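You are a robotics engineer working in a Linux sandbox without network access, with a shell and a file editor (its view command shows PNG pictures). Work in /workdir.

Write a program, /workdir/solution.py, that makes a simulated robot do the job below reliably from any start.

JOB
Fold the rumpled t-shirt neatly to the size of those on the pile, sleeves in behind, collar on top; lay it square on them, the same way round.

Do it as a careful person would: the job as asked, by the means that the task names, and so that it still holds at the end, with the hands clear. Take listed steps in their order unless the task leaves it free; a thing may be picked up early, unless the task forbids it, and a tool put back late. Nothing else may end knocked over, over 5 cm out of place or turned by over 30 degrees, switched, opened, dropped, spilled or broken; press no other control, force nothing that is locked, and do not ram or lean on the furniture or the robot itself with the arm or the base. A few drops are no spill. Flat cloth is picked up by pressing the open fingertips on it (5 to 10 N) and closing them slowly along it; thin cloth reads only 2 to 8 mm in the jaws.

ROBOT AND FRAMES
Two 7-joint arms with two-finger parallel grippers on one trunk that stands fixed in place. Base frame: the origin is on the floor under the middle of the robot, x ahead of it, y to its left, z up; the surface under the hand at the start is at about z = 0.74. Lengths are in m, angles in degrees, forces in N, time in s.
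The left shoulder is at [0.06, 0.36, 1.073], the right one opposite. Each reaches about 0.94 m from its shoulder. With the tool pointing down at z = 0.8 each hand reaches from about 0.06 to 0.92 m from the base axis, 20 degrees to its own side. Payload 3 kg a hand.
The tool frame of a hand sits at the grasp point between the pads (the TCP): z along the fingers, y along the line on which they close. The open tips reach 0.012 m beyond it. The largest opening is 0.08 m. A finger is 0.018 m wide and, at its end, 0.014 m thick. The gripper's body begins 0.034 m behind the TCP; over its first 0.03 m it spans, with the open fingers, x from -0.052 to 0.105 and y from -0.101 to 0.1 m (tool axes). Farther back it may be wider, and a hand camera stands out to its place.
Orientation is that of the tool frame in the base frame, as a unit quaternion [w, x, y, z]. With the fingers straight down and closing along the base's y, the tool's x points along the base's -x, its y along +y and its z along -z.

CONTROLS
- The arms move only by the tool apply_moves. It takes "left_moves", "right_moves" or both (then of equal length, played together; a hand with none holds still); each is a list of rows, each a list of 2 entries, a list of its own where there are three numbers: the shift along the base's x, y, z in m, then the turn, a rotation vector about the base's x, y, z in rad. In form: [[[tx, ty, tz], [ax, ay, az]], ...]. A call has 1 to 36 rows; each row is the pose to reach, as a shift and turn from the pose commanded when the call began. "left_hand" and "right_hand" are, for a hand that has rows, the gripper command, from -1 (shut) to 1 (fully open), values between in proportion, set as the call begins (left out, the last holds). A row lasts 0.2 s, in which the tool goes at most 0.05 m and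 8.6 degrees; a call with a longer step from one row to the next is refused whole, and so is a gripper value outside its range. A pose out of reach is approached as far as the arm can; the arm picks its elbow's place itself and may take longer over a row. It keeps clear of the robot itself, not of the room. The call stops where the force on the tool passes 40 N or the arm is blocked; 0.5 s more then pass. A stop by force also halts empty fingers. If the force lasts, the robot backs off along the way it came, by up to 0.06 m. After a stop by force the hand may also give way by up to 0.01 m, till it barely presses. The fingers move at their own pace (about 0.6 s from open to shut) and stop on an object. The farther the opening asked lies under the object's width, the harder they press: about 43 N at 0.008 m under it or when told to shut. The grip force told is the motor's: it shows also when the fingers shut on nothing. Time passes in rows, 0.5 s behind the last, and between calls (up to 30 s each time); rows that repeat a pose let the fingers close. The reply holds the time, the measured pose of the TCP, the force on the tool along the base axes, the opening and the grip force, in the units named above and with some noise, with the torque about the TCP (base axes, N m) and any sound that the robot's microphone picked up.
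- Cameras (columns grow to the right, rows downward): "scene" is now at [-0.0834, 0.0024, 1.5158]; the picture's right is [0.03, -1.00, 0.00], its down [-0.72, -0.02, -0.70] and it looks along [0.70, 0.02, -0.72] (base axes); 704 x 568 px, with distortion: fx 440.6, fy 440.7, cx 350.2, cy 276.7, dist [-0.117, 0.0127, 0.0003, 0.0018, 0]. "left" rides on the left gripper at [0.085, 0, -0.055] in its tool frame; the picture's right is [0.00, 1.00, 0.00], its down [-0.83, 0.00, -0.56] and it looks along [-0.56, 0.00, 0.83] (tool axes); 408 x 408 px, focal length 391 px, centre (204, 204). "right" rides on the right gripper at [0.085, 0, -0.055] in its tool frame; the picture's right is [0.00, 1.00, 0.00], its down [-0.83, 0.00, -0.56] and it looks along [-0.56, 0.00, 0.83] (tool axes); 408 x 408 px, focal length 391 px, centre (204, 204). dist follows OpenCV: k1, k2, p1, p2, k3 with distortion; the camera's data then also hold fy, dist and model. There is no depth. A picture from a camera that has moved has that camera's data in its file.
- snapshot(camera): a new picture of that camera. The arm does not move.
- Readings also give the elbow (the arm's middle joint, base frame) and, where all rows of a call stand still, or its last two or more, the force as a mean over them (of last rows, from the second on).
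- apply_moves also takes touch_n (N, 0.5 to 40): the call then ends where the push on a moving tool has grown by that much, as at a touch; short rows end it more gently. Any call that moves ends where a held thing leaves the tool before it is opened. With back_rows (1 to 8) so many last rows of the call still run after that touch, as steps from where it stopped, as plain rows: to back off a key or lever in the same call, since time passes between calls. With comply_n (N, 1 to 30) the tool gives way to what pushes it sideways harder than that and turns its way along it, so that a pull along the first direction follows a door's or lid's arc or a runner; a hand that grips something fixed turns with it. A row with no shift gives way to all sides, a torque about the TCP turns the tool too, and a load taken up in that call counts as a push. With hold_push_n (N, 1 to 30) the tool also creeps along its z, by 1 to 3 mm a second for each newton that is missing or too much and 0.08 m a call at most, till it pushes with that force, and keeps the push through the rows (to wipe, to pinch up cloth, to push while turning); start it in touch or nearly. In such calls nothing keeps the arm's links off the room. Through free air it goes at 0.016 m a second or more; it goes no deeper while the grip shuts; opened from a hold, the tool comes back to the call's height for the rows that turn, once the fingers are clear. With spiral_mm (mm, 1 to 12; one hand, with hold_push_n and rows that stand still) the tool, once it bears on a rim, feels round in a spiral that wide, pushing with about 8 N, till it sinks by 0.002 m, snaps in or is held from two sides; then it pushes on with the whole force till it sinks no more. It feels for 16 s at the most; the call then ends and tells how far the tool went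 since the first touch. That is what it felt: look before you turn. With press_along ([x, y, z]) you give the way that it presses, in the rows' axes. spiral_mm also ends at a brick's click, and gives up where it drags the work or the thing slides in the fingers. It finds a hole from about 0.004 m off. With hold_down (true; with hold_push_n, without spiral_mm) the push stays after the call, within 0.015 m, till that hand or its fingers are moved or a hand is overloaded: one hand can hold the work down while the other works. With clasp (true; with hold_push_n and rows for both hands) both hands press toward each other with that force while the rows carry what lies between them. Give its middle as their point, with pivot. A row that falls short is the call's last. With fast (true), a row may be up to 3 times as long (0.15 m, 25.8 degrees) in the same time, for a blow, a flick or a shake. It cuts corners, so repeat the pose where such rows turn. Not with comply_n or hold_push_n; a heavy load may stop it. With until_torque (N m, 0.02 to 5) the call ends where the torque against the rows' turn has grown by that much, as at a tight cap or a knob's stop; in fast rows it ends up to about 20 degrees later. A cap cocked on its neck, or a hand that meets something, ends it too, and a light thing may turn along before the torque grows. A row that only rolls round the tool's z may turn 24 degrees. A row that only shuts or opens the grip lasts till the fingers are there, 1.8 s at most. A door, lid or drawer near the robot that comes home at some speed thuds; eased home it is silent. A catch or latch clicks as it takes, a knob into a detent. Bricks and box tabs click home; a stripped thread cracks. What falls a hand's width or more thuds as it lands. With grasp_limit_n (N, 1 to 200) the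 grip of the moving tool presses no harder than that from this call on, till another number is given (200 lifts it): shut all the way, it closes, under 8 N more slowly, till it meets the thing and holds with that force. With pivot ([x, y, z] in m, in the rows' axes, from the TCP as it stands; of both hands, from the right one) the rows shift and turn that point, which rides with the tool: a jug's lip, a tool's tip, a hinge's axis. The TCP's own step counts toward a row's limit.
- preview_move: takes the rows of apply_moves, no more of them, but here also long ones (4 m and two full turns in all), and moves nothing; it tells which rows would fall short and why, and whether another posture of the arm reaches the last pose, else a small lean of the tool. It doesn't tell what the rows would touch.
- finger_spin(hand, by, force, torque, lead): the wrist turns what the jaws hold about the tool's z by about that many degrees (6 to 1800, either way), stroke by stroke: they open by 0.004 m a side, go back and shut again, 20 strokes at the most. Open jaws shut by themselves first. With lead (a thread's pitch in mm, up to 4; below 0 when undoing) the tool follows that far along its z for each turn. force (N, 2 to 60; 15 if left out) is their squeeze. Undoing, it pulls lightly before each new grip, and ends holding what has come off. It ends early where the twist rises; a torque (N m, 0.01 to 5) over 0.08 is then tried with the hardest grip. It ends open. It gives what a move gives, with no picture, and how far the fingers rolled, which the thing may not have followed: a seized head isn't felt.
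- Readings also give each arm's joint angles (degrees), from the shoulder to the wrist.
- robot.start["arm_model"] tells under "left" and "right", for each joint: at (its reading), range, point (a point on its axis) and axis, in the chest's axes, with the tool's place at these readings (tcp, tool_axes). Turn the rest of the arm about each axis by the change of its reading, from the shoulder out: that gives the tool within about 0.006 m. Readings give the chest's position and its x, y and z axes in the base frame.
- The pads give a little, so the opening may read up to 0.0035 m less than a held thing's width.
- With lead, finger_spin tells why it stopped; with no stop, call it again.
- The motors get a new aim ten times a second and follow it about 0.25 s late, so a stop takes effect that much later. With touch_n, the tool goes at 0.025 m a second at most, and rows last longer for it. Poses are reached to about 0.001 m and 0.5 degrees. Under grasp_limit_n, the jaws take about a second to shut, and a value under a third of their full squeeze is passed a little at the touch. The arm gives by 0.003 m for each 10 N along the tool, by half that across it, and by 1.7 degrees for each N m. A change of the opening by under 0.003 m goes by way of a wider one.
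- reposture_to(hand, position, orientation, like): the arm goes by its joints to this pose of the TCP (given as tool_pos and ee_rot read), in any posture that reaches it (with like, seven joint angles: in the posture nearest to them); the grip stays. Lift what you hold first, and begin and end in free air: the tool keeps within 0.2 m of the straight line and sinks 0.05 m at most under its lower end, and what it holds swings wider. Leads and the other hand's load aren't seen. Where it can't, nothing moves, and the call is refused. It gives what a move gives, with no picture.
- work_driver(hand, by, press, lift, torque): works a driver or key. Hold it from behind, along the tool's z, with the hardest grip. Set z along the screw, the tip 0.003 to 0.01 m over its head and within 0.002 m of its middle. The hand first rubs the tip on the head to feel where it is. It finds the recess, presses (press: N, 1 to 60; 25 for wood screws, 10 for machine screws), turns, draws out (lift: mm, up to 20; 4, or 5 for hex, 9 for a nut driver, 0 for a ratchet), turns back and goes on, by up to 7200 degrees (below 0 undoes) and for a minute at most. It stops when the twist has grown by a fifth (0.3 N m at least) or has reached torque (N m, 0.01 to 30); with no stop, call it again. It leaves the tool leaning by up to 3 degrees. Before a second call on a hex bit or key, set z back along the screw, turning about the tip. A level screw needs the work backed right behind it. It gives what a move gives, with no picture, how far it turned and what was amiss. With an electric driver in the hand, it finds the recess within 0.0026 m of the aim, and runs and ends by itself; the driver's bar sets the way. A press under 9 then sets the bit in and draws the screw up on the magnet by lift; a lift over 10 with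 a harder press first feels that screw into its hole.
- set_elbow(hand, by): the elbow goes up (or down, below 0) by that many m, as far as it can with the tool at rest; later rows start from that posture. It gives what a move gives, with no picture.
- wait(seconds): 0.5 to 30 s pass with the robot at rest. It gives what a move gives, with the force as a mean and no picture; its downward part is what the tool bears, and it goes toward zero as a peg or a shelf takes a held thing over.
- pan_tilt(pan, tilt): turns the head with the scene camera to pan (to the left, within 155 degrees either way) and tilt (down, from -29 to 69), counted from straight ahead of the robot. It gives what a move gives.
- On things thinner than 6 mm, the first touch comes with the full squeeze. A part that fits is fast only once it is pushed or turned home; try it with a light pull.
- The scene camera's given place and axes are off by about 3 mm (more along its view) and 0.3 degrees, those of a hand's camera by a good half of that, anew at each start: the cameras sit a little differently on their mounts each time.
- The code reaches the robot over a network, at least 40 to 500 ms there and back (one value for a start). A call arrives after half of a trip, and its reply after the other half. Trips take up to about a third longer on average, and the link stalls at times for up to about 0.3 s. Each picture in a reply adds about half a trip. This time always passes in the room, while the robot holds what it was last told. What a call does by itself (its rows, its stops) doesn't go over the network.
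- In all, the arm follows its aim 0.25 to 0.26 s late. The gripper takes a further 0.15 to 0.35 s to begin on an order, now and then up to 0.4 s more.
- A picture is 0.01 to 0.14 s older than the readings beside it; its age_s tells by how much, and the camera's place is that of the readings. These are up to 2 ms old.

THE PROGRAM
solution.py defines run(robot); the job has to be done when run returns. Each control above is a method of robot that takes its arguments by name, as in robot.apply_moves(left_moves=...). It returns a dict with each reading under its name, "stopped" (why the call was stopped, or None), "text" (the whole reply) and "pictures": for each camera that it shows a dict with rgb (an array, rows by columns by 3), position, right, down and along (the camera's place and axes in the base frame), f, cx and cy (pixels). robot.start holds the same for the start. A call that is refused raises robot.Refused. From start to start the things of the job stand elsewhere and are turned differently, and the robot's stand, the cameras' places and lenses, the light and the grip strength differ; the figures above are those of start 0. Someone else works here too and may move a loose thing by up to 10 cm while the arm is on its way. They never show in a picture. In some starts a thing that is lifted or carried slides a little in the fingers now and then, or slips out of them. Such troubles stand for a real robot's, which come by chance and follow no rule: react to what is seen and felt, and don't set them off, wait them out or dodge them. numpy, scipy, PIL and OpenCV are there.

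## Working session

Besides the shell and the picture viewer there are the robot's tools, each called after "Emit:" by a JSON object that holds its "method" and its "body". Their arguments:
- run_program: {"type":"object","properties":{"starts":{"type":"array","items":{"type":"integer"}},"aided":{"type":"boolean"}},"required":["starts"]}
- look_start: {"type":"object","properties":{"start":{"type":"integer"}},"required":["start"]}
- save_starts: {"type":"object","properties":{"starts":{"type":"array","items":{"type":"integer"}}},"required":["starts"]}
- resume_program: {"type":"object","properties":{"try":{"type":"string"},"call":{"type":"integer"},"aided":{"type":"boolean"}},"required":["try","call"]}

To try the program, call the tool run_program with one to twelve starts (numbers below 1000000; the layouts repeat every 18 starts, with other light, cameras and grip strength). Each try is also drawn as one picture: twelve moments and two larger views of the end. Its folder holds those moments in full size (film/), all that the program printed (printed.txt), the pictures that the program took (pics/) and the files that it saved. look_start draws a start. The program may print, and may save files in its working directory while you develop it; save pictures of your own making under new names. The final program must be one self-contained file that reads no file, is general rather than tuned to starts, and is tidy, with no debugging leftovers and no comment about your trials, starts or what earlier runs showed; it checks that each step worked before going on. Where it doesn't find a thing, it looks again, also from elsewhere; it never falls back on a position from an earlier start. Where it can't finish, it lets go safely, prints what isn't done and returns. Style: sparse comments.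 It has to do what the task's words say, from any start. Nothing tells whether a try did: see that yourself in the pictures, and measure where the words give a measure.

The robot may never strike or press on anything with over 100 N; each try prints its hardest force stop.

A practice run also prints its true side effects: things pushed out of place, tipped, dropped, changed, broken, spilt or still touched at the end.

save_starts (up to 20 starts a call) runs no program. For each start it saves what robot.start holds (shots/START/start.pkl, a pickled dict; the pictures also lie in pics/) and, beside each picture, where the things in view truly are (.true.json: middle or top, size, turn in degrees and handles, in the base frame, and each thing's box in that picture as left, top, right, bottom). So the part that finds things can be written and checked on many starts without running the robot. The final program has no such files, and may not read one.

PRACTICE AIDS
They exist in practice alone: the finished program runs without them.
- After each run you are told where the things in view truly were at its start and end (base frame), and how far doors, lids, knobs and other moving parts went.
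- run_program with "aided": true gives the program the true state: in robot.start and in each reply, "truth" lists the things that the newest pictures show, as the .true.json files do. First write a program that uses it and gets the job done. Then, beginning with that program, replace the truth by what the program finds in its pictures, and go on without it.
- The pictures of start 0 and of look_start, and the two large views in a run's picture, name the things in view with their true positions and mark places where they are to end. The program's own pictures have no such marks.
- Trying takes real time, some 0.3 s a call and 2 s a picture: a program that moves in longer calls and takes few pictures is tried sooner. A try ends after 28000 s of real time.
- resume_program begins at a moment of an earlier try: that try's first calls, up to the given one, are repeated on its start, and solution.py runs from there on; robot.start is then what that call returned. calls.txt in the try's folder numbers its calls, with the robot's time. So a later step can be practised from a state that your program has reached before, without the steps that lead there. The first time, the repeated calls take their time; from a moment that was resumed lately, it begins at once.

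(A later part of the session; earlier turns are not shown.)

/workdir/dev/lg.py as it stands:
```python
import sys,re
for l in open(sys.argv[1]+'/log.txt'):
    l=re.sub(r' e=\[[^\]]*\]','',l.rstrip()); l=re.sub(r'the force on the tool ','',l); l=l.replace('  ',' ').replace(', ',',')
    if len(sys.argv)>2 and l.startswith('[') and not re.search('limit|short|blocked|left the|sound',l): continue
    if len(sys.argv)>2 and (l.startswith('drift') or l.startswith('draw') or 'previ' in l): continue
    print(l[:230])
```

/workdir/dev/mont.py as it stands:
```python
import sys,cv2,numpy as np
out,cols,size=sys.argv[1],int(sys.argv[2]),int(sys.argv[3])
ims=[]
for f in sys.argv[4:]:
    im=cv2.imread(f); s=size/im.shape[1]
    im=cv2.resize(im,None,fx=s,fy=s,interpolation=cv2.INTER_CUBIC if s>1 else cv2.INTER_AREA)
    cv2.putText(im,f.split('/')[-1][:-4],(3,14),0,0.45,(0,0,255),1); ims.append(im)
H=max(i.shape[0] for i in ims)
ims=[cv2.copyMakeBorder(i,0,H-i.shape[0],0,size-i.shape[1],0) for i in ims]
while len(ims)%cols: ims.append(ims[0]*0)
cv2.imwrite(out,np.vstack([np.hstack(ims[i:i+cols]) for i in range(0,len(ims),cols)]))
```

View /workdir/pics/a.png

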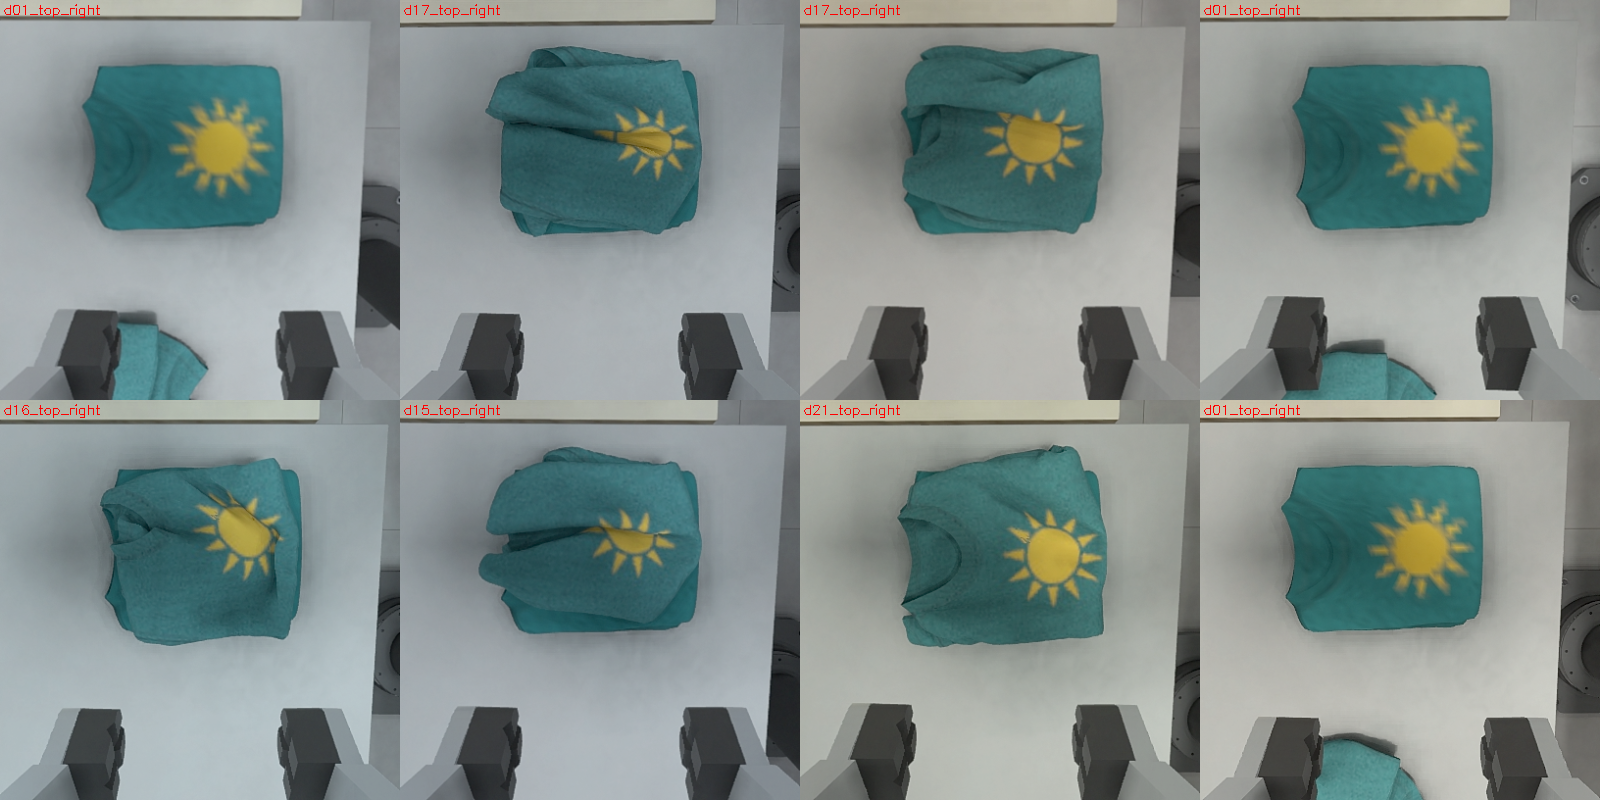

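```bash
cd /workdir; python3 dev/mont.py pics/a.png 4 400 $(for s in 19 20 21 23 25 26 29 33; do ls runs/016_start$s/d*_lifted_*.png | tail -1; done) $(for s in 19 20 21 23 25 26 29 33; do ls runs/016_start$s/d*_package_left.png | tail -1; done); for s in 19 20 23 29; do python3 dev/lg.py runs/016_start$s | sed -n '/^package/,$p' | cut -c1-200 | sed -E 's/l:\[.*r:/r:/'; done
```

```text
package 0.193 0.207 -91.28 0.039
pick cinset 0.008
[139] previ t=None real=1  r:[0.531,-0.21,1.141] w=42.3 F=[-0.2,-0.5,-0.4]
[140] apply t=264.1 real=1  r:[0.531,-0.21,1.141] w=42.3 F=[0.0,-0.4,-1.0]
[141] apply t=267.7 real=3  r:[0.497,0.037,0.851] w=42.3 F=[-0.8,0.6,0.1]
drift right 0j 0.012 0.012
[143] apply t=270.1 real=7  r:[0.503,0.04,0.766] w=42.4 F=[0.9,0.5,0.3]
[144] apply t=272.1 real=36  r:[0.504,0.04,0.76] w=42.5 F=[-1.4,-1.2,5.2]
[145] apply t=274.8 real=49  r:[0.504,0.04,0.76] w=3.2 F=[-0.3,-0.7,5.8]
[146] apply t=278.2 real=41  r:[0.5,-0.114,1.004] w=3.4 F=[-0.3,0.5,-1.7]
shift 0j
[149] apply t=285.0 real=71  r:[0.423,-0.328,0.802] w=3.7 F=[2.4,-0.9,4.5]
[150] apply t=288.1 real=35  r:[0.423,-0.329,0.803] w=42.3 F=[-0.3,0.2,0.2]
[151] apply t=290.1 real=15  r:[0.393,-0.329,0.868] w=42.5 F=[0.3,0.4,-0.2]
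[152] apply t=292.5 real=1  r:[0.513,-0.435,1.101] w=42.5 F=[-1.0,0.2,-0.2]
[154] apply t=294.8 real=1  r:[0.516,-0.276,1.113] w=42.5 F=[-0.4,-1.7,-0.5]
[156] apply t=297.4 real=1  r:[0.529,-0.209,1.142] w=42.5 F=[-0.6,0.3,0.4]
posture left [0.0,1.0,1.0,-1.0,0.0,0.0,1.0]
posture right [-10.0,-1.0,8.0,0.0,2.0,0.0,-3.0]
package 0.192 0.224 -89.914 0.042
pick cinset 0.008
[134] previ t=None real=2  r:[0.638,-0.157,1.139] w=42.1 F=[-0.3,0.7,0.0]
[135] apply t=236.2 real=1  r:[0.638,-0.156,1.138] w=42.1 F=[-1.0,0.1,-0.2]
[136] apply t=239.8 real=2  r:[0.526,0.095,0.852] w=42.1 F=[0.9,-0.3,-0.4]
drift right (-0.002+0j) 0.01 0.011
[138] apply t=241.6 real=6  r:[0.524,0.097,0.768] w=42.1 F=[-0.4,0.0,-0.5]
[139] apply t=243.5 real=28  r:[0.524,0.097,0.76] w=42.2 F=[-0.5,-0.6,5.5]
[140] apply t=245.3 real=31 stopped in row 3 (right hand): the held thing left the tool; the comma r:[0.524,0.097,0.76] w=3.3 F=[-0.1,-0.9,3.0]
[141] apply t=248.6 real=41  r:[0.524,-0.07,1.023] w=3.3 F=[0.8,-0.3,-1.2]
shift (-0+0j)
[144] apply t=254.7 real=96  r:[0.525,-0.276,0.803] w=3.3 F=[3.6,0.6,5.9]
[145] apply t=257.5 real=48  r:[0.525,-0.276,0.805] w=42.5 F=[-0.1,-0.1,0.3]
[146] apply t=259.4 real=28  r:[0.494,-0.279,0.869] w=42.5 F=[0.3,0.2,0.5]
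[147] apply t=261.4 real=3  r:[0.615,-0.38,1.102] w=42.5 F=[-0.7,0.2,0.4]
[149] apply t=263.4 real=1  r:[0.614,-0.226,1.116] w=42.5 F=[1.3,-0.1,0.1]
FINAL 0.033 (-0.009-0.01j) (0.005-0.008j) 0.177 0.212 -1.856 0.0 0.439 0.016
[152] apply t=266.9 real=2  r:[0.637,-0.158,1.137] w=42.5 F=[0.2,0.6,0.4]
posture left [-22.0,0.0,23.0,0.0,-1.0,-0.0,2.0]
posture right [-8.0,0.0,9.0,1.0,-1.0,-0.0,1.0]
package 0.189 0.213 -90.788 0.039
pick cinset 0.02
[128] previ t=None real=0  r:[0.69,-0.16,1.142] w=41.9 F=[0.4,0.3,0.2]
[129] apply t=210.5 real=1  r:[0.69,-0.16,1.142] w=41.9 F=[0.6,0.3,-0.5]
[130] apply t=213.9 real=2  r:[0.558,0.082,0.852] w=41.9 F=[-0.1,1.5,-0.3]
drift right 0.002j 0.006 0.023
[132] apply t=215.6 real=9  r:[0.554,0.082,0.766] w=42.0 F=[1.0,-0.7,0.5]
[133] apply t=217.4 real=38  r:[0.555,0.082,0.761] w=42.0 F=[-1.5,-1.3,5.6]
[134] apply t=223.9 real=97  r:[0.555,0.083,0.761] w=4.9 F=[0.6,0.2,5.9]
[135] apply t=227.1 real=45  r:[0.55,-0.066,0.996] w=4.6 F=[-0.1,0.9,-1.0]
shift (-0+0j)
[138] apply t=233.8 real=104  r:[0.593,-0.28,0.803] w=3.8 F=[2.4,-0.2,5.8]
[139] apply t=236.1 real=37  r:[0.594,-0.28,0.804] w=41.5 F=[0.2,1.1,-0.3]
[140] apply t=237.9 real=33  r:[0.559,-0.282,0.868] w=41.5 F=[-0.5,-0.8,-0.4]
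[141] apply t=239.9 real=6  r:[0.664,-0.384,1.099] w=41.5 F=[0.6,-0.4,-0.9]
[143] apply t=241.8 real=1  r:[0.665,-0.229,1.118] w=41.5 F=[-0.5,-0.2,0.3]
[145] apply t=244.9 real=2  r:[0.692,-0.157,1.138] w=41.5 F=[0.8,0.3,0.0]
posture left [-1.0,-0.0,1.0,1.0,-0.0,-1.0,0.0]
posture right [1.0,0.0,-1.0,0.0,0.0,0.0,0.0]
package 0.197 0.213 -95.043 0.041
pick cinset 0.008
[189] previ t=None real=0  r:[0.632,-0.359,1.142] w=41.6 F=[0.3,1.0,-0.7]
[190] apply t=322.6 real=1  r:[0.633,-0.359,1.142] w=41.6 F=[-0.8,0.6,0.5]
[191] apply t=326.1 real=2  r:[0.518,-0.122,0.853] w=41.6 F=[-0.4,-0.1,0.5]
drift right (-0.004+0.006j) 0.016 0.066
[193] apply t=328.3 real=4  r:[0.514,-0.116,0.768] w=41.6 F=[-0.2,-0.4,0.2]
[194] apply t=330.2 real=12  r:[0.514,-0.116,0.761] w=41.6 F=[1.0,-0.5,4.8]
[195] apply t=332.7 real=18  r:[0.514,-0.116,0.761] w=3.6 F=[1.0,0.2,5.4]
[196] apply t=335.9 real=24  r:[0.501,-0.271,1.01] w=3.3 F=[0.8,0.1,-1.3]
shift (-0-0j)
[199] apply t=342.0 real=39  r:[0.524,-0.483,0.803] w=3.3 F=[2.9,0.3,7.8]
[200] apply t=344.9 real=18  r:[0.525,-0.483,0.805] w=42.2 F=[-0.3,0.0,0.3]
[201] apply t=346.8 real=11  r:[0.491,-0.484,0.868] w=42.2 F=[-0.3,0.8,-0.4]
[202] apply t=348.9 real=1  r:[0.62,-0.585,1.102] w=42.2 F=[0.6,-1.1,-0.4]
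[204] apply t=350.9 real=1  r:[0.613,-0.432,1.114] w=42.2 F=[-0.7,0.2,-0.8]
FINAL 0.029 (-0.011+0.005j) (0.002-0.001j) 0.187 0.209 3.451 0.0 0.769 0.011
[207] apply t=355.6 real=2  r:[0.631,-0.358,1.137] w=42.2 F=[-0.1,0.7,0.0]
posture left [14.0,1.0,-15.0,-1.0,3.0,1.0,-1.0]
posture right [-16.0,-0.0,16.0,1.0,-1.0,-0.0,-1.0]
```

View /workdir/pics/a.png

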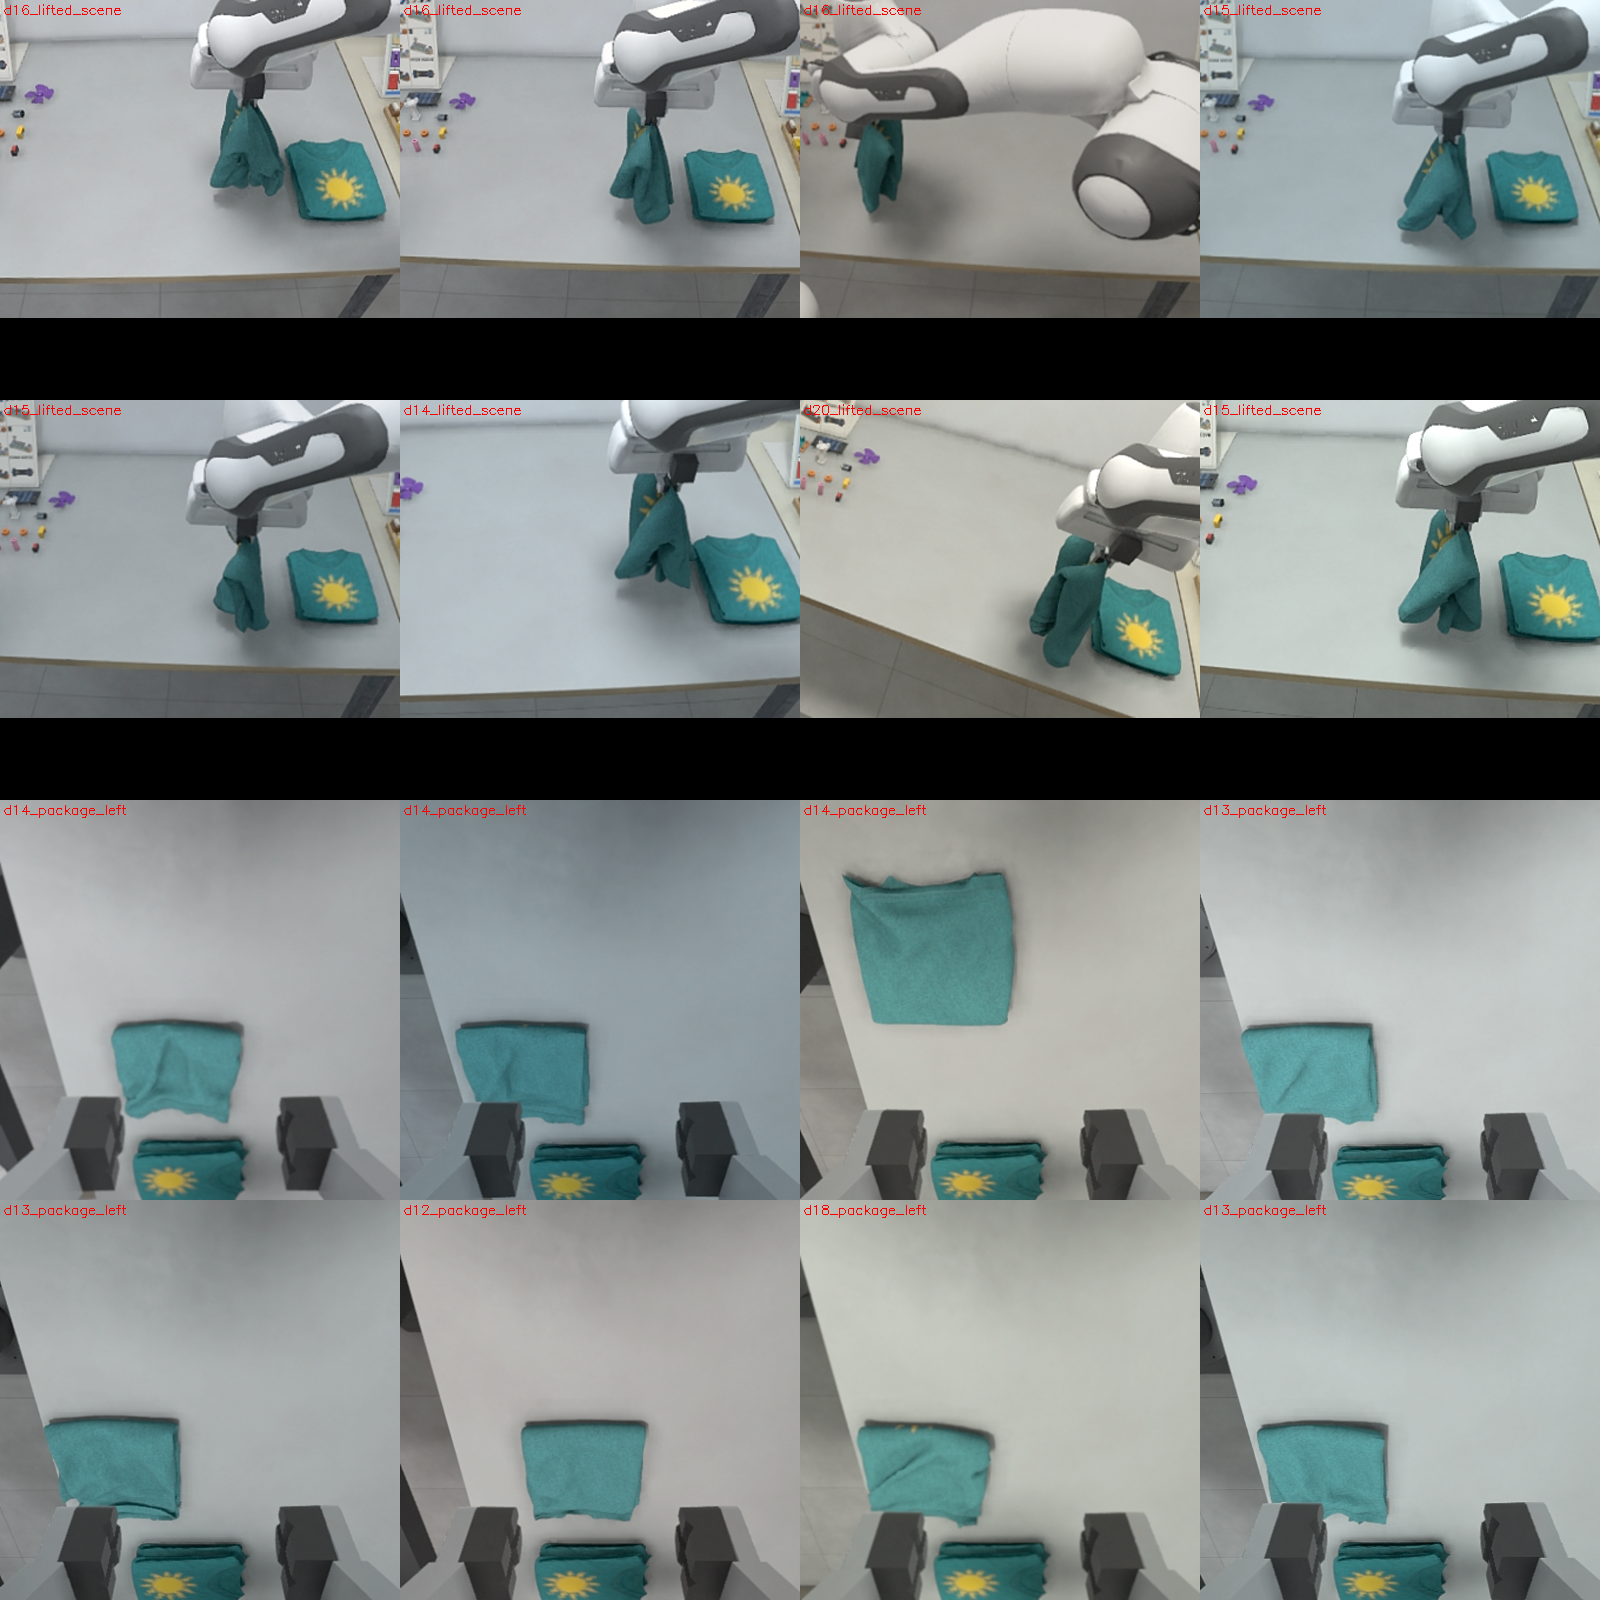

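View /workdir/runs/016_start23/film.png

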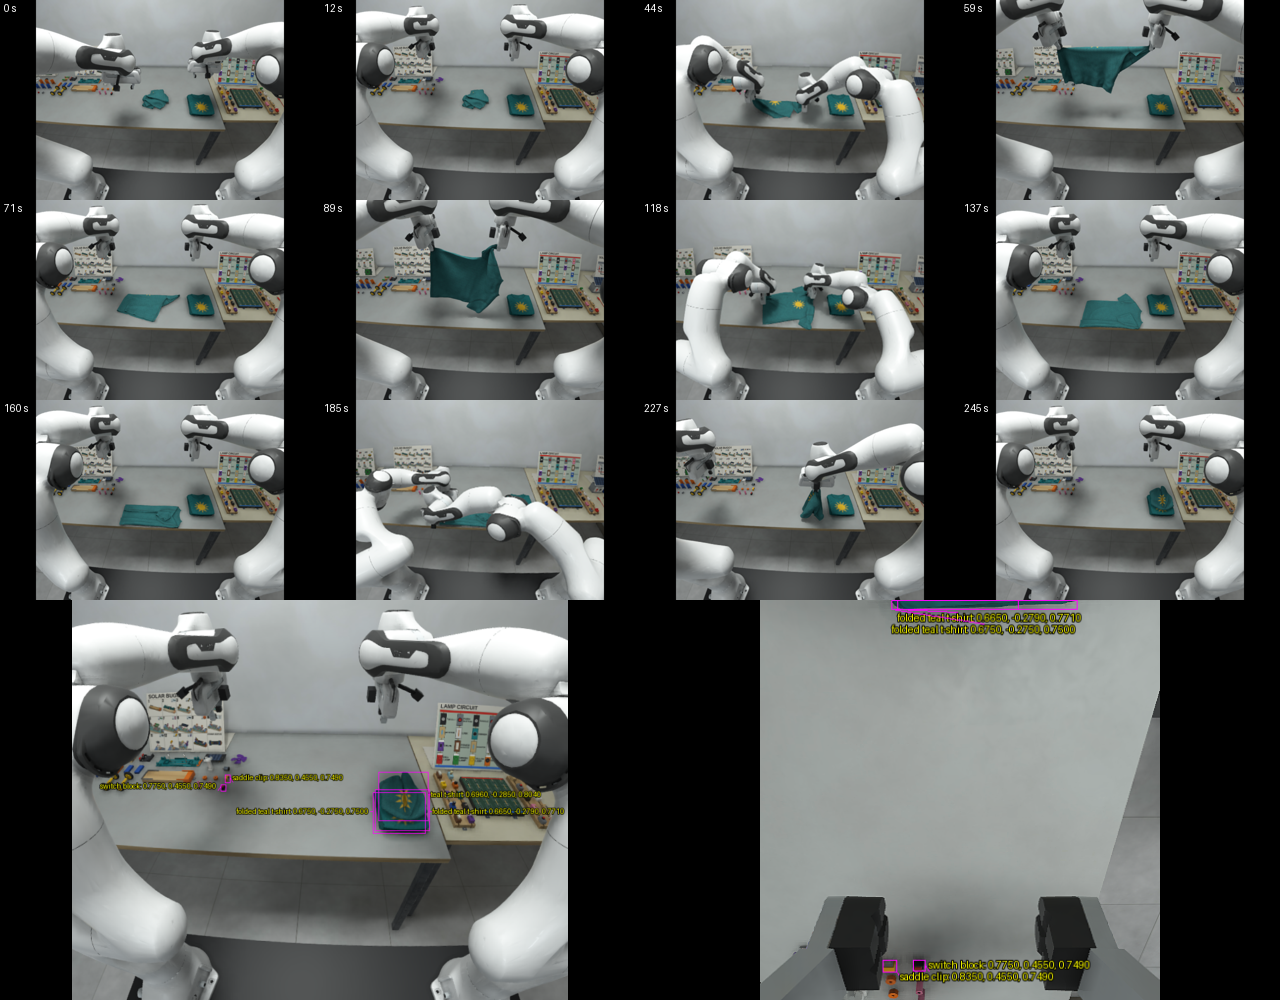

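```bash
cd /workdir; grep -n "def " dev/old_p3_job.py | sed -n '1,80p'; sed -n '/def carry/,/def step/p' dev/old_p3_job.py; ls runs/013_start0; ls runs
```

```text
11:def boxiness(mask):
19:    def __init__(self, mask, roughly):
37:    def __init__(self, robot):
40:    def find_room(self):
65:    def look_down(self, hand, point, z, slant=0.0):
73:    def top_shirt(self, cam, z):
80:    def measure_pile(self):
95:    def parked(self, hand):
98:    def park(self, hands=HANDS):
103:    def survey(self, cameras=("scene", *HANDS)):
118:    def clears_pile(self, pose):
124:    def pinch_poses(self, hand, point, closing, play):
135:    def plan_pinch(self, spots, play=30):
146:    def plan_pair(self, a, b, body):
157:    def best_plan(self, plans):
164:    def drift(self, hand, point):
178:    def pinch(self, poses):
192:    def let_go(self, hands, sweep=0j):
204:    def trail(self, hand):
213:    def stand_aside(self, hand):
217:    def take_corner(self):
231:    def take_tip(self, hand):
243:    def hang_and_lay(self, taut=None, depth=None):
252:        def level(centre, z, width, across=1j, lean=8):
274:    def hanging_depth(self, centre):
280:    def edge_plans(self, layout):
299:    def crease_plans(self, layout):
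311:    def spread_or_start(self):
336:    def check(self, shapes, roughly=None, tag=""):
347:    def turn_over(self, crease, inward, height, lean=0.0, gain=0.0):
367:    def fold_other_side(self):
386:    def fold_in_half(self, axis):
408:    def carry(self, axis):
450:    def put_down(self):
461:def run(robot):
    def carry(self, axis):
        self.park()
        box = Box(self.survey(), axis)
        face_up = area(self.print) > 0.002
        note("package", box.width, box.length, heading(box.axis), area(self.shirt), area(self.print))
        draw(self, "package", [box.fold, box.centre])
        for h in HANDS:
            peek(self, "package", h)
        plans = []
        for hand in HANDS:
            over = leaning(hand, Pose(self.pile.fold + (self.pile.length + 0.03) * self.pile.axis, self.pile_z + 0.27, 0))
            if span(hand, over) < ARM_SPAN:
                plans.append(self.plan_pinch({hand: (box.fold + pick("cinset", 0.003, 0.012) * box.axis, box.axis)}, 15))
        plan = self.best_plan(plans)
        if not plan:
            raise Trouble("the folded shirt is out of reach")
        (hand, _), = plan[1].items()
        self.stand_aside(OTHER[hand])
        self.pinch(plan[1])
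        peek(self, "taken", "scene", hand)
        start, pile = self.arms.pose(hand), self.pile
        hang = box.length - BITE + TIP
        yaw = wrist_yaw(hand, start.yaw + heading(pile.axis / box.axis * (1 if face_up else -1)))
        lift = [start.but(p=start.p + box.axis * hang * (1 - np.cos(a)) * 0.8, z=start.z + hang * np.sin(a), lean=0) for a in np.radians((20, 45, 70, 90))]
        lift.append(lift[-1].but(z=self.pile_z + hang + 0.04))
        self.arms.move(*[{hand: leaning(hand, p)} for p in lift], step=0.03, slack=0.03)
        peek(self, "lifted")
        self.arms.move({hand: leaning(hand, Pose(pile.fold + pile.axis * (hang + 0.02), self.pile_z + hang + 0.04, yaw))}, step=0.03, slack=0.03)
        peek(self, "over")
        rest = pile.fold + pile.axis * 0.012
        lay = [Pose(rest + pile.axis * (hang + 0.01) * s, self.pile_z + 0.024 + (hang - 0.024) * h, yaw)
               for s, h in ((1, 1), (0.85, 0.85), (0.5, 0.5), (0.2, 0.18), (0, 0))]
        self.arms.move(*[{hand: leaning(hand, p)} for p in lay], step=0.025, slack=0.02)
        peek(self, "laid")
        self.let_go([hand], -0.03 * pile.axis)
        self.park([hand])
        cam = self.look_down(hand, pile.centre, self.pile_z + 0.02)
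        peek(self, "final", hand, "scene")
        top, sun = self.top_shirt(cam, self.pile_z + 0.015)
        done = Box(top, pile.axis)
        note("FINAL", (sun - self.sun) / pile.axis, done.width, done.length, heading(done.axis / pile.axis), area(top & ~grow(self.pile_top, 0.01)))

    def put_down(self):
        """Lay whatever the hands still hold on the free strip."""
        held = [h for h in HANDS if self.arms.holds(h)]
        if len(held) == 1 and self.arms.pose(held[0]).z > TABLE_Z + 0.15:
            self.stand_aside(OTHER[held[0]])
            self.trail(held[0])
        if held:
            self.arms.move({h: self.arms.pose(h).but(z=min(self.arms.pose(h).z, TABLE_Z + 0.07)) for h in held}, slack=0.1)
            self.let_go(held)


def run(robot):
    job = Job(robot)
    job.find_room()
    job.park()
    job.measure_pile()
    for _ in range(6):
        try:
            if job.spread_or_start():
                job.carry(job.fold_in_half(job.fold_other_side()))
                return
        except Trouble as why:
            note("TROUBLE", why)
            peek(job, "trouble")
            job.put_down()
            if job.arms.now["clock"] > 170:
                return
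calls.txt
d01_pile_right.png
d02_survey.npz
d02_survey.png
d03_tip.npz
d03_tip.png
d04_hang_scene.png
d05_letgo_left.png
d06_letgo_right.png
d07_survey.npz
d07_survey.png
d08_hang_scene.png
d09_letgo_left.png
d10_letgo_right.png
d11_survey.npz
d11_survey.png
d12_hang_scene.png
d13_letgo_left.png
d14_letgo_right.png
d15_survey.npz
d15_survey.png
d16_hang_scene.png
d17_letgo_left.png
d18_letgo_right.png
d19_oneside.npz
d19_oneside.png
d20_pinched_scene.png
d21_mid_scene.png
d22_end_scene.png
d23_letgo_left.png
d24_letgo_right.png
d25_strip.npz
d25_strip.png
d26_mid_scene.png
d27_end_scene.png
d28_letgo_left.png
d29_package.npz
d29_package.png
d30_package_left.png
d31_package_right.png
d32_taken_scene.png
d33_taken_right.png
d34_lifted_scene.png
d35_over_scene.png
d36_laid_scene.png
d37_letgo_right.png
d38_final_right.png
d39_final_scene.png
film
film.png
log.txt
pics
printed.txt
solution.py
002_start1
003_start0
004_start0
005_start0
005_start1
005_start12
005_start16
006_start1
007_start1
008_start0
008_start1
008_start12
008_start14
008_start16
009_start0
010_start0
010_start1
010_start11
010_start12
010_start14
010_start17
010_start5
010_start6
011_start6
012_start12
013_start0
013_start1
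013_start10
013_start11
013_start12
013_start13
013_start14
013_start2
013_start3
013_start4
013_start6
013_start8
014_start0
015_start2
016_start18
016_start19
016_start20
016_start21
016_start23
016_start24
016_start25
016_start26
016_start27
016_start29
016_start33
016_start34
```

```bash
cd /workdir; f=""; for s in 0 1 2 4 6 10 11 12 13 14; do if ls runs/013_start$s/d*_final_right.png >/dev/null 2>&1; then for t in package_left lifted_scene over_scene final_right; do f="$f $(ls runs/013_start$s/d*_$t.png | tail -1)"; done; echo $s $(grep -h "cinset\|FINAL" runs/013_start$s/log.txt); fi; done; python3 dev/mont.py pics/a.png 8 240 $f
```

```text
0 pick cinset 0.003 FINAL (0.011-0.013j) 0.169 0.224 0.285 0.0
2 pick cinset 0.003 FINAL (0.002-0.011j) 0.173 0.217 -0.995 0.0
4 pick cinset 0.003 FINAL (0.038-0.02j) 0.168 0.244 1.439 0.001
11 pick cinset 0.003 FINAL (-0.003-0.012j) 0.184 0.221 -0.83 0.001
12 pick cinset 0.003 FINAL (0.028-0.037j) 0.17 0.243 0.929 0.002
```

View /workdir/pics/a.png

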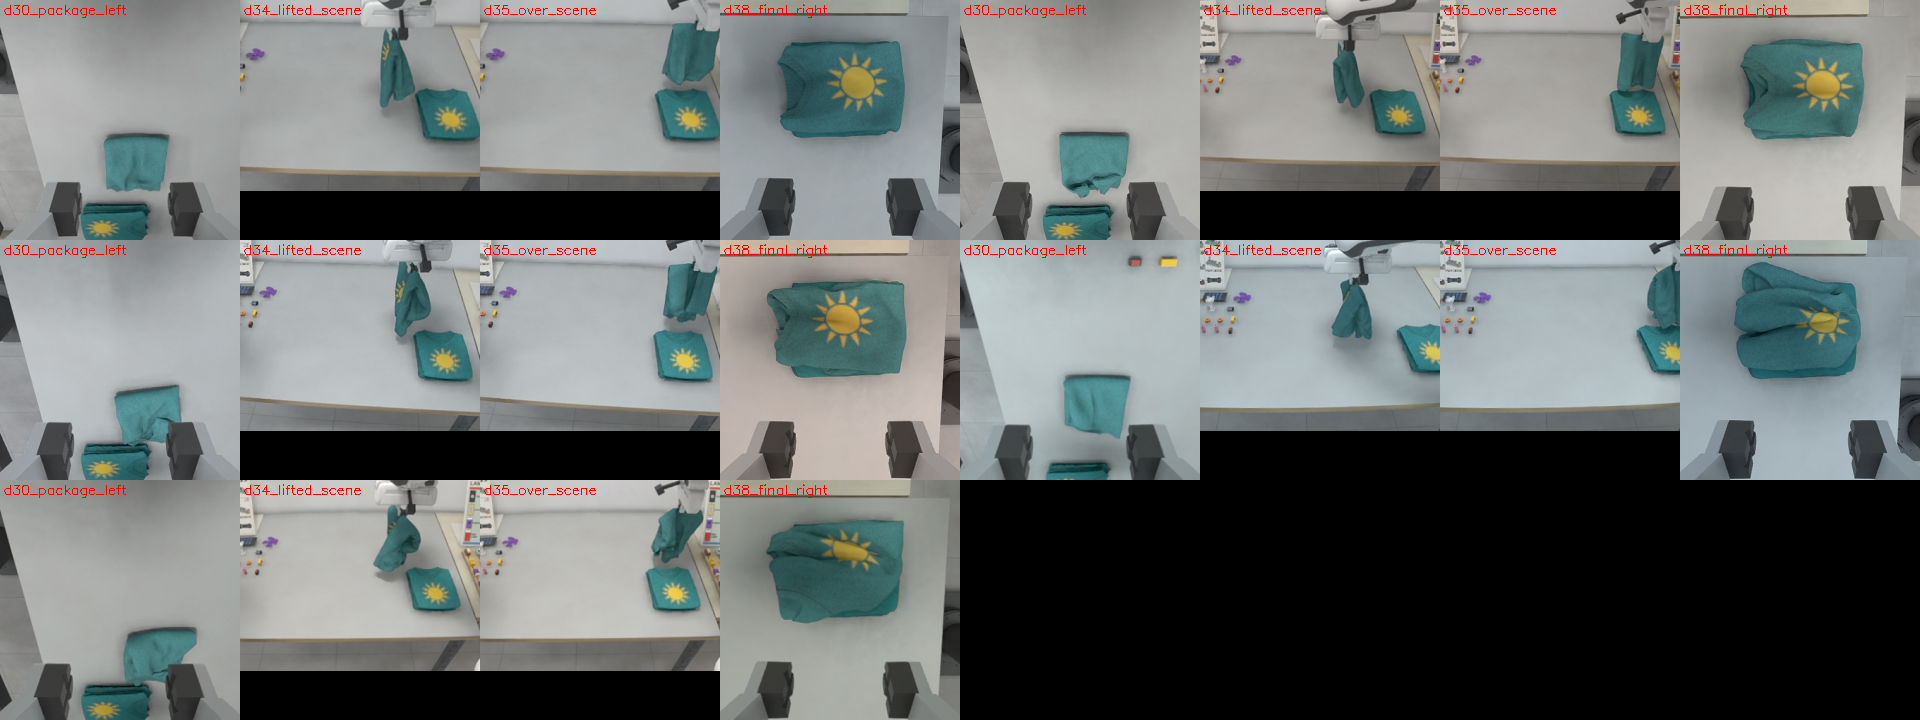

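```bash
cd /workdir; python3 dev/mont.py pics/a.png 6 320 $(ls runs/016_start18/d*_survey.png | tail -5) $(ls runs/016_start24/d*_survey.png | tail -5) $(ls runs/016_start27/d*_{survey,fold1}.png | sort | tail -6 | head -5) $(ls runs/016_start34/d*_{survey,fold1}.png | sort | tail -6 | head -5) $(ls runs/016_start29/d*_survey.png | tail -4); cat dev/offline.py
```

```text
import sys,glob,os,re,numpy as np,cv2,time
sys.path.insert(0,'/workdir'); import solution as S
files=[os.path.abspath(f) for f in sys.argv[1:]]
os.makedirs('/tmp/off',exist_ok=True); os.chdir('/tmp/off'); os.system('rm -f *')
tiles=[]
for f in files:
    d=np.load(f); j=S.Job.__new__(S.Job)
    l=[x for x in open(os.path.dirname(f)+'/log.txt') if x.startswith('pile ')][0].split()
    j.pile=S.Box.__new__(S.Box); c=complex(l[2]); j.pile.axis=1+0j; j.pile.width,j.pile.length=0.175,0.216; j.pile.fold=c-0.108; j.pile_z=0.776
    j.edge=float(d['edge']); j.middle=c.imag+0.38; j.shirt=d['shirt']; j.print=d['print']; j.sun_area=0.005
    class A:
        can=staticmethod(lambda *a:True)
    j.arms=A; t=time.time()
    L=S.Layout(j.shirt); kind='crease'; plan=j.best_plan(j.crease_plans(L))
    if not plan: kind='edge'; plan=L.score>0.3 and j.best_plan(j.edge_plans(L))
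    im=np.full(S.GRID.shape+(3,),200,np.uint8); im[j.shirt]=(120,120,40); im[j.print]=(0,200,255); im[S.cells(L.place(L.shape.line.points))]=(0,0,0)
    if plan:
        for h,p in plan['poses'].items():
            i,k=S.cells(p.p); q=S.cells(p.p+0.025*1j*S.toward(p.yaw)); r=S.cells(p.p-0.025*1j*S.toward(p.yaw))
            cv2.line(im,(int(q[1]),int(q[0])),(int(r[1]),int(r[0])),(0,0,255) if h=='left' else (255,0,0),4)
    i,k=S.cells(complex(j.edge,j.middle)); im[i]=0
    im=im[i-20:i+320,k-180:k+180][::-1,::-1].copy()
    cv2.putText(im,f"{f.split('start')[1][:-11]} {L.score:.2f} {kind if plan else 'ends'} {plan['cost'] if plan else 0:.1f}",(3,20),0,0.75,(0,0,160),2)
    tiles.append(cv2.resize(im,(225,212),interpolation=cv2.INTER_AREA))
while len(tiles)%8: tiles.append(tiles[0]*0)
cv2.imwrite('/tmp/m.png',np.vstack([np.hstack(tiles[i:i+8]) for i in range(0,len(tiles),8)]))
```

View /workdir/pics/a.png

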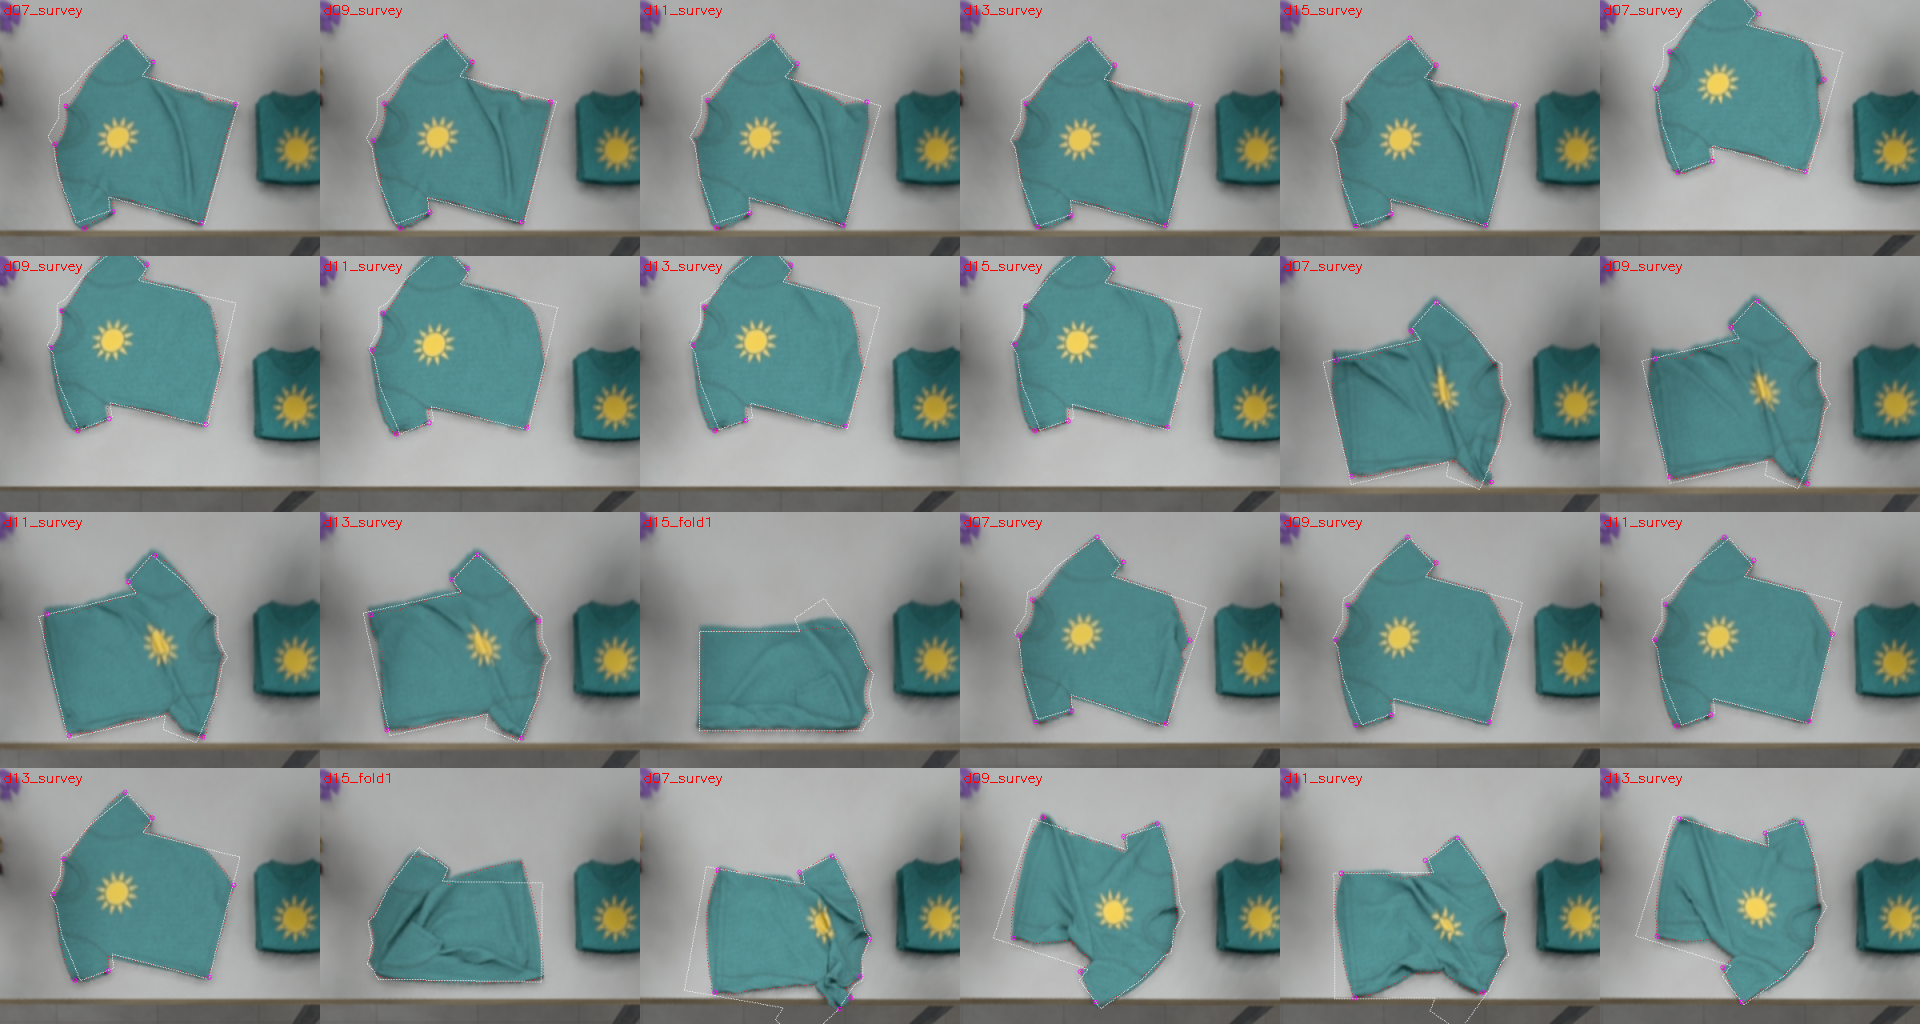

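```bash
cd /workdir; ls runs/016_start27/pics | head; python3 dev/mont.py pics/a.png 3 560 $(ls runs/016_start27/pics/*scene.png | sed -n 2,4p) $(ls runs/016_start29/pics/*scene.png | sed -n 2,4p); head -8 runs/016_start27/log.txt | cut -c1-250; cat dev/mock.py | head -80
```

```text
000_left.json
000_left.png
000_right.json
000_right.png
000_scene.json
000_scene.png
001_scene.json
001_scene.png
006_scene.json
006_scene.png
TROUBLE the pile was not found
[2] apply t=3.4 real=2   l:[0.48, 0.5, 1.139] w=42.1 F=[0.1, 0.2, -1.1] e=[0.01, 0.41, 1.39] r:[0.507, -0.316, 1.088] w=79.7 F=[0.4, 0.1, -0.5] e=[0.04, -0.35, 1.4]
[3] apply t=6.3 real=2   l:[0.48, 0.5, 1.14] w=42.1 F=[-0.1, 0.2, 0.0] e=[0.01, 0.41, 1.39] r:[0.48, -0.56, 1.14] w=42.0 F=[-0.6, 0.1, 1.2] e=[0.03, -0.4, 1.4]
[4] pan_t t=7.5 real=1   l:[0.48, 0.5, 1.139] w=42.1 F=[-0.8, -0.2, 0.4] e=[0.01, 0.41, 1.39] r:[0.48, -0.56, 1.14] w=42.0 F=[0.1, 0.7, 0.0] e=[0.03, -0.4, 1.4]
TROUBLE the pile was not found
[6] apply t=8.6 real=1   l:[0.48, 0.5, 1.141] w=42.1 F=[-0.5, -1.0, -0.4] e=[0.01, 0.41, 1.39] r:[0.48, -0.56, 1.14] w=42.0 F=[1.0, -0.5, 0.4] e=[0.03, -0.4, 1.4]
[7] apply t=9.4 real=1   l:[0.48, 0.5, 1.141] w=42.1 F=[-0.3, 0.3, -0.5] e=[0.01, 0.41, 1.39] r:[0.48, -0.56, 1.14] w=42.0 F=[-0.2, 1.2, -0.6] e=[0.03, -0.4, 1.4]
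[8] pan_t t=11.0 real=1   l:[0.48, 0.5, 1.14] w=42.1 F=[-0.6, -0.3, 0.4] e=[0.01, 0.41, 1.39] r:[0.48, -0.56, 1.14] w=42.0 F=[0.3, 1.1, 0.0] e=[0.03, -0.4, 1.4]
import sys,os,pickle,json,glob,importlib.util,traceback,shutil
import numpy as np,cv2
from scipy.spatial.transform import Rotation as R
sys.path.insert(0,'/workdir/dev'); import util
spec=importlib.util.spec_from_file_location('S','/workdir/solution.py'); S=importlib.util.module_from_spec(spec); spec.loader.exec_module(S)
G=S.GRID
def pile_of(k):
    t=json.load(open(f'/workdir/shots/{k}/pics/000_scene.true.json')); t=t if isinstance(t,list) else t.get('things',t)
    f=[x for x in t if 'folded' in json.dumps(x)]; f=max(f,key=lambda x:x['centre'][2]); return complex(*f['centre'][:2])
def sun(c): return (abs(G-c)<0.032)|((abs(G-c)<0.055)&(np.cos(12*np.angle(G-c))>0.4)&(abs(G-c)>0.035))
def warp(m,f):  # f: new point -> old point
    z=f(G); c=(z-S.ORIGIN)/S.CELL
    return cv2.remap(m.astype(np.uint8),c.imag.astype(np.float32),c.real.astype(np.float32),cv2.INTER_NEAREST)>0
class Mock:
    class Refused(Exception): pass
    def __init__(s,k,mode):
        st=pickle.load(open(f'/workdir/shots/{k}/start.pkl','rb')); s.scene=st['pictures']['scene']
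        s.pos={h:np.array(st[h+'_tool_pos'],float) for h in S.HANDS}; s.rot={h:R.from_quat(np.roll(st[h+'_ee_rot'],-1)) for h in S.HANDS}
        s.w={h:0.08 for h in S.HANDS}; s.held={}; s.t=0; s.pile=pile_of(k); s.edge=s.pile.real-0.215; s.top=0
        mid=max(0,s.pile.imag+0.375); axis=1; org=complex(s.edge+0.06,mid+0.02)
        s.cloth=S.paint(org+axis*S.FLAT.points); s.up=sun(org+axis*S.CHEST); s.down=s.up&False
        if mode%2: s.up,s.down=s.down,s.up
        s.fold(org+0.27,-S.toward(15)); s.up&=False; s.full=(org,axis,mode%2); s.first=True
        s.pilem=S.paint(s.pile+np.array([-.1145-.0945j,.1145-.0945j,.1145+.0945j,-.1145+.0945j])); s.pilesun=sun(s.pile-0.04)
        s.onpile=False; s.start=s.reply({n:s.pic(n) for n in ('scene','left','right')})
    def fold(s,p,inward):
        keep=S.dot(G-p,inward)>0; f=lambda z:z-2*S.dot(z-p,inward)*inward
        flap=warp(s.cloth&~keep,f); up=warp(s.down&~keep,f)
        s.up=(s.up&keep&~flap)|up; s.down&=keep; s.cloth=(s.cloth&keep)|flap
    def pic(s,n):
        if n=='scene': c=dict(s.scene)
        else:
            r=s.rot[n]; c=dict(position=s.pos[n]+r.apply([.085,0,-.055]),right=r.apply([0,1,0]),down=r.apply([-.829,0,-.559]),along=r.apply([-.559,0,.829]),f=391.,cx=204.,cy=204.,rgb=np.zeros((408,408,3)))
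        H,W=c['rgb'].shape[:2]; uv=np.stack(np.meshgrid(np.arange(W),np.arange(H)),-1).reshape(-1,2)
        d=util.ray(c,uv); im=np.full((H*W,3),150,np.uint8)
        def at(z):
            p=c['position']+d*((z-c['position'][2])/np.minimum(d[:,2],-1e-3))[:,None]; return p[:,0]+1j*p[:,1]
        p=at(0.744); im[p.real<s.edge]=(170,130,80); im[p.real<s.edge-0.015]=90
        def lay(p,m,u): i=S.cells(p); im[m[i]]=(40,120,118); im[u[i]]=(220,180,50)
        if not s.onpile: lay(p,s.cloth,s.up)
        lay(at(0.762),s.pilem,s.pilesun&False); lay(at(0.782),s.pilem,s.pilesun)
        if s.onpile: lay(at(0.797),s.cloth,s.up)
        c['rgb']=im.reshape(H,W,3); return c
    def reply(s,pics=None,text='',push=0):
        r=dict(clock=round(s.t,1),stopped=None,text=text,pictures=pics or {})
        for h in S.HANDS:
            r.update({h+'_tool_pos':s.pos[h].tolist(),h+'_ee_rot':np.roll(s.rot[h].as_quat(),1).tolist(),h+'_grip_width':s.w[h],h+'_wrist_force':[0,0,push],
              h+'_elbow':(S.SHOULDER[h]+[0.1,0,0.3]).tolist(),h+'_joint angles':[0]*7})
        return r
    def snapshot(s,camera): return s.reply({camera:s.pic(camera)})
    def pan_tilt(s,**k): return s.reply()
    def hanging(s):
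        if s.first: return 0.27,True
        a,b=s.held['left'],s.held['right']; beyond=S.dot(G[s.cloth].mean()-a,-1j*(a-b))>0
        return 0.45,(S.area(s.up)>0.002)!=beyond
    def reach(s,h,p,r):
        f=r.apply([0,0,1]); v=p-0.207*f-S.SHOULDER[h]; a=v@f
        return np.hypot(a,np.linalg.norm(v-a*f)-0.088)<0.719
    def preview_move(s,**k):
        ok=all(s.reach(h,s.pos[h]+t,R.from_rotvec(a)*s.rot[h]) for h in S.HANDS for t,a in k.get(h+'_moves',[]))
        return dict(text='' if ok else 'fall short',pictures={},stopped=None)
    def apply_moves(s,**k):
        rel=[h for h in S.HANDS if k.get(h+'_hand',-1)>-1 and h in s.held]
        if rel: s.release(rel)
        for h in S.HANDS:
            if h+'_hand' in k:
                s.w[h]=(k[h+'_hand']+1)*0.04; p=S.flat(s.pos[h])
                if s.w[h]==0 and S.grow(s.cloth,0.01)[S.cells(p)]: s.w[h]=0.003; s.held[h]=p; s.top=0; s.yaw0=s.rot[h]
            rows=k.get(h+'_moves')
            if not rows: continue
            assert len(rows)<=36; p0,r0=s.pos[h].copy(),s.rot[h]; last=(np.zeros(3),R.identity())
            for t,a in rows:
                assert np.linalg.norm(t-last[0])<=0.0501 and (R.from_rotvec(a)*last[1].inv()).magnitude()<=0.151,'long step'
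                last=(np.array(t),R.from_rotvec(a))
                if s.reach(h,p0+t,last[1]*r0): s.pos[h],s.rot[h]=p0+t,last[1]*r0
                if h in s.held:
                    s.top=max(s.top,s.pos[h][2])
                    if s.pos[h][2]>0.93: s.xtop=s.pos[h][0]
            if 'hold_push_n' in k: s.pos[h][2]=0.756
            n=len(rows)
```

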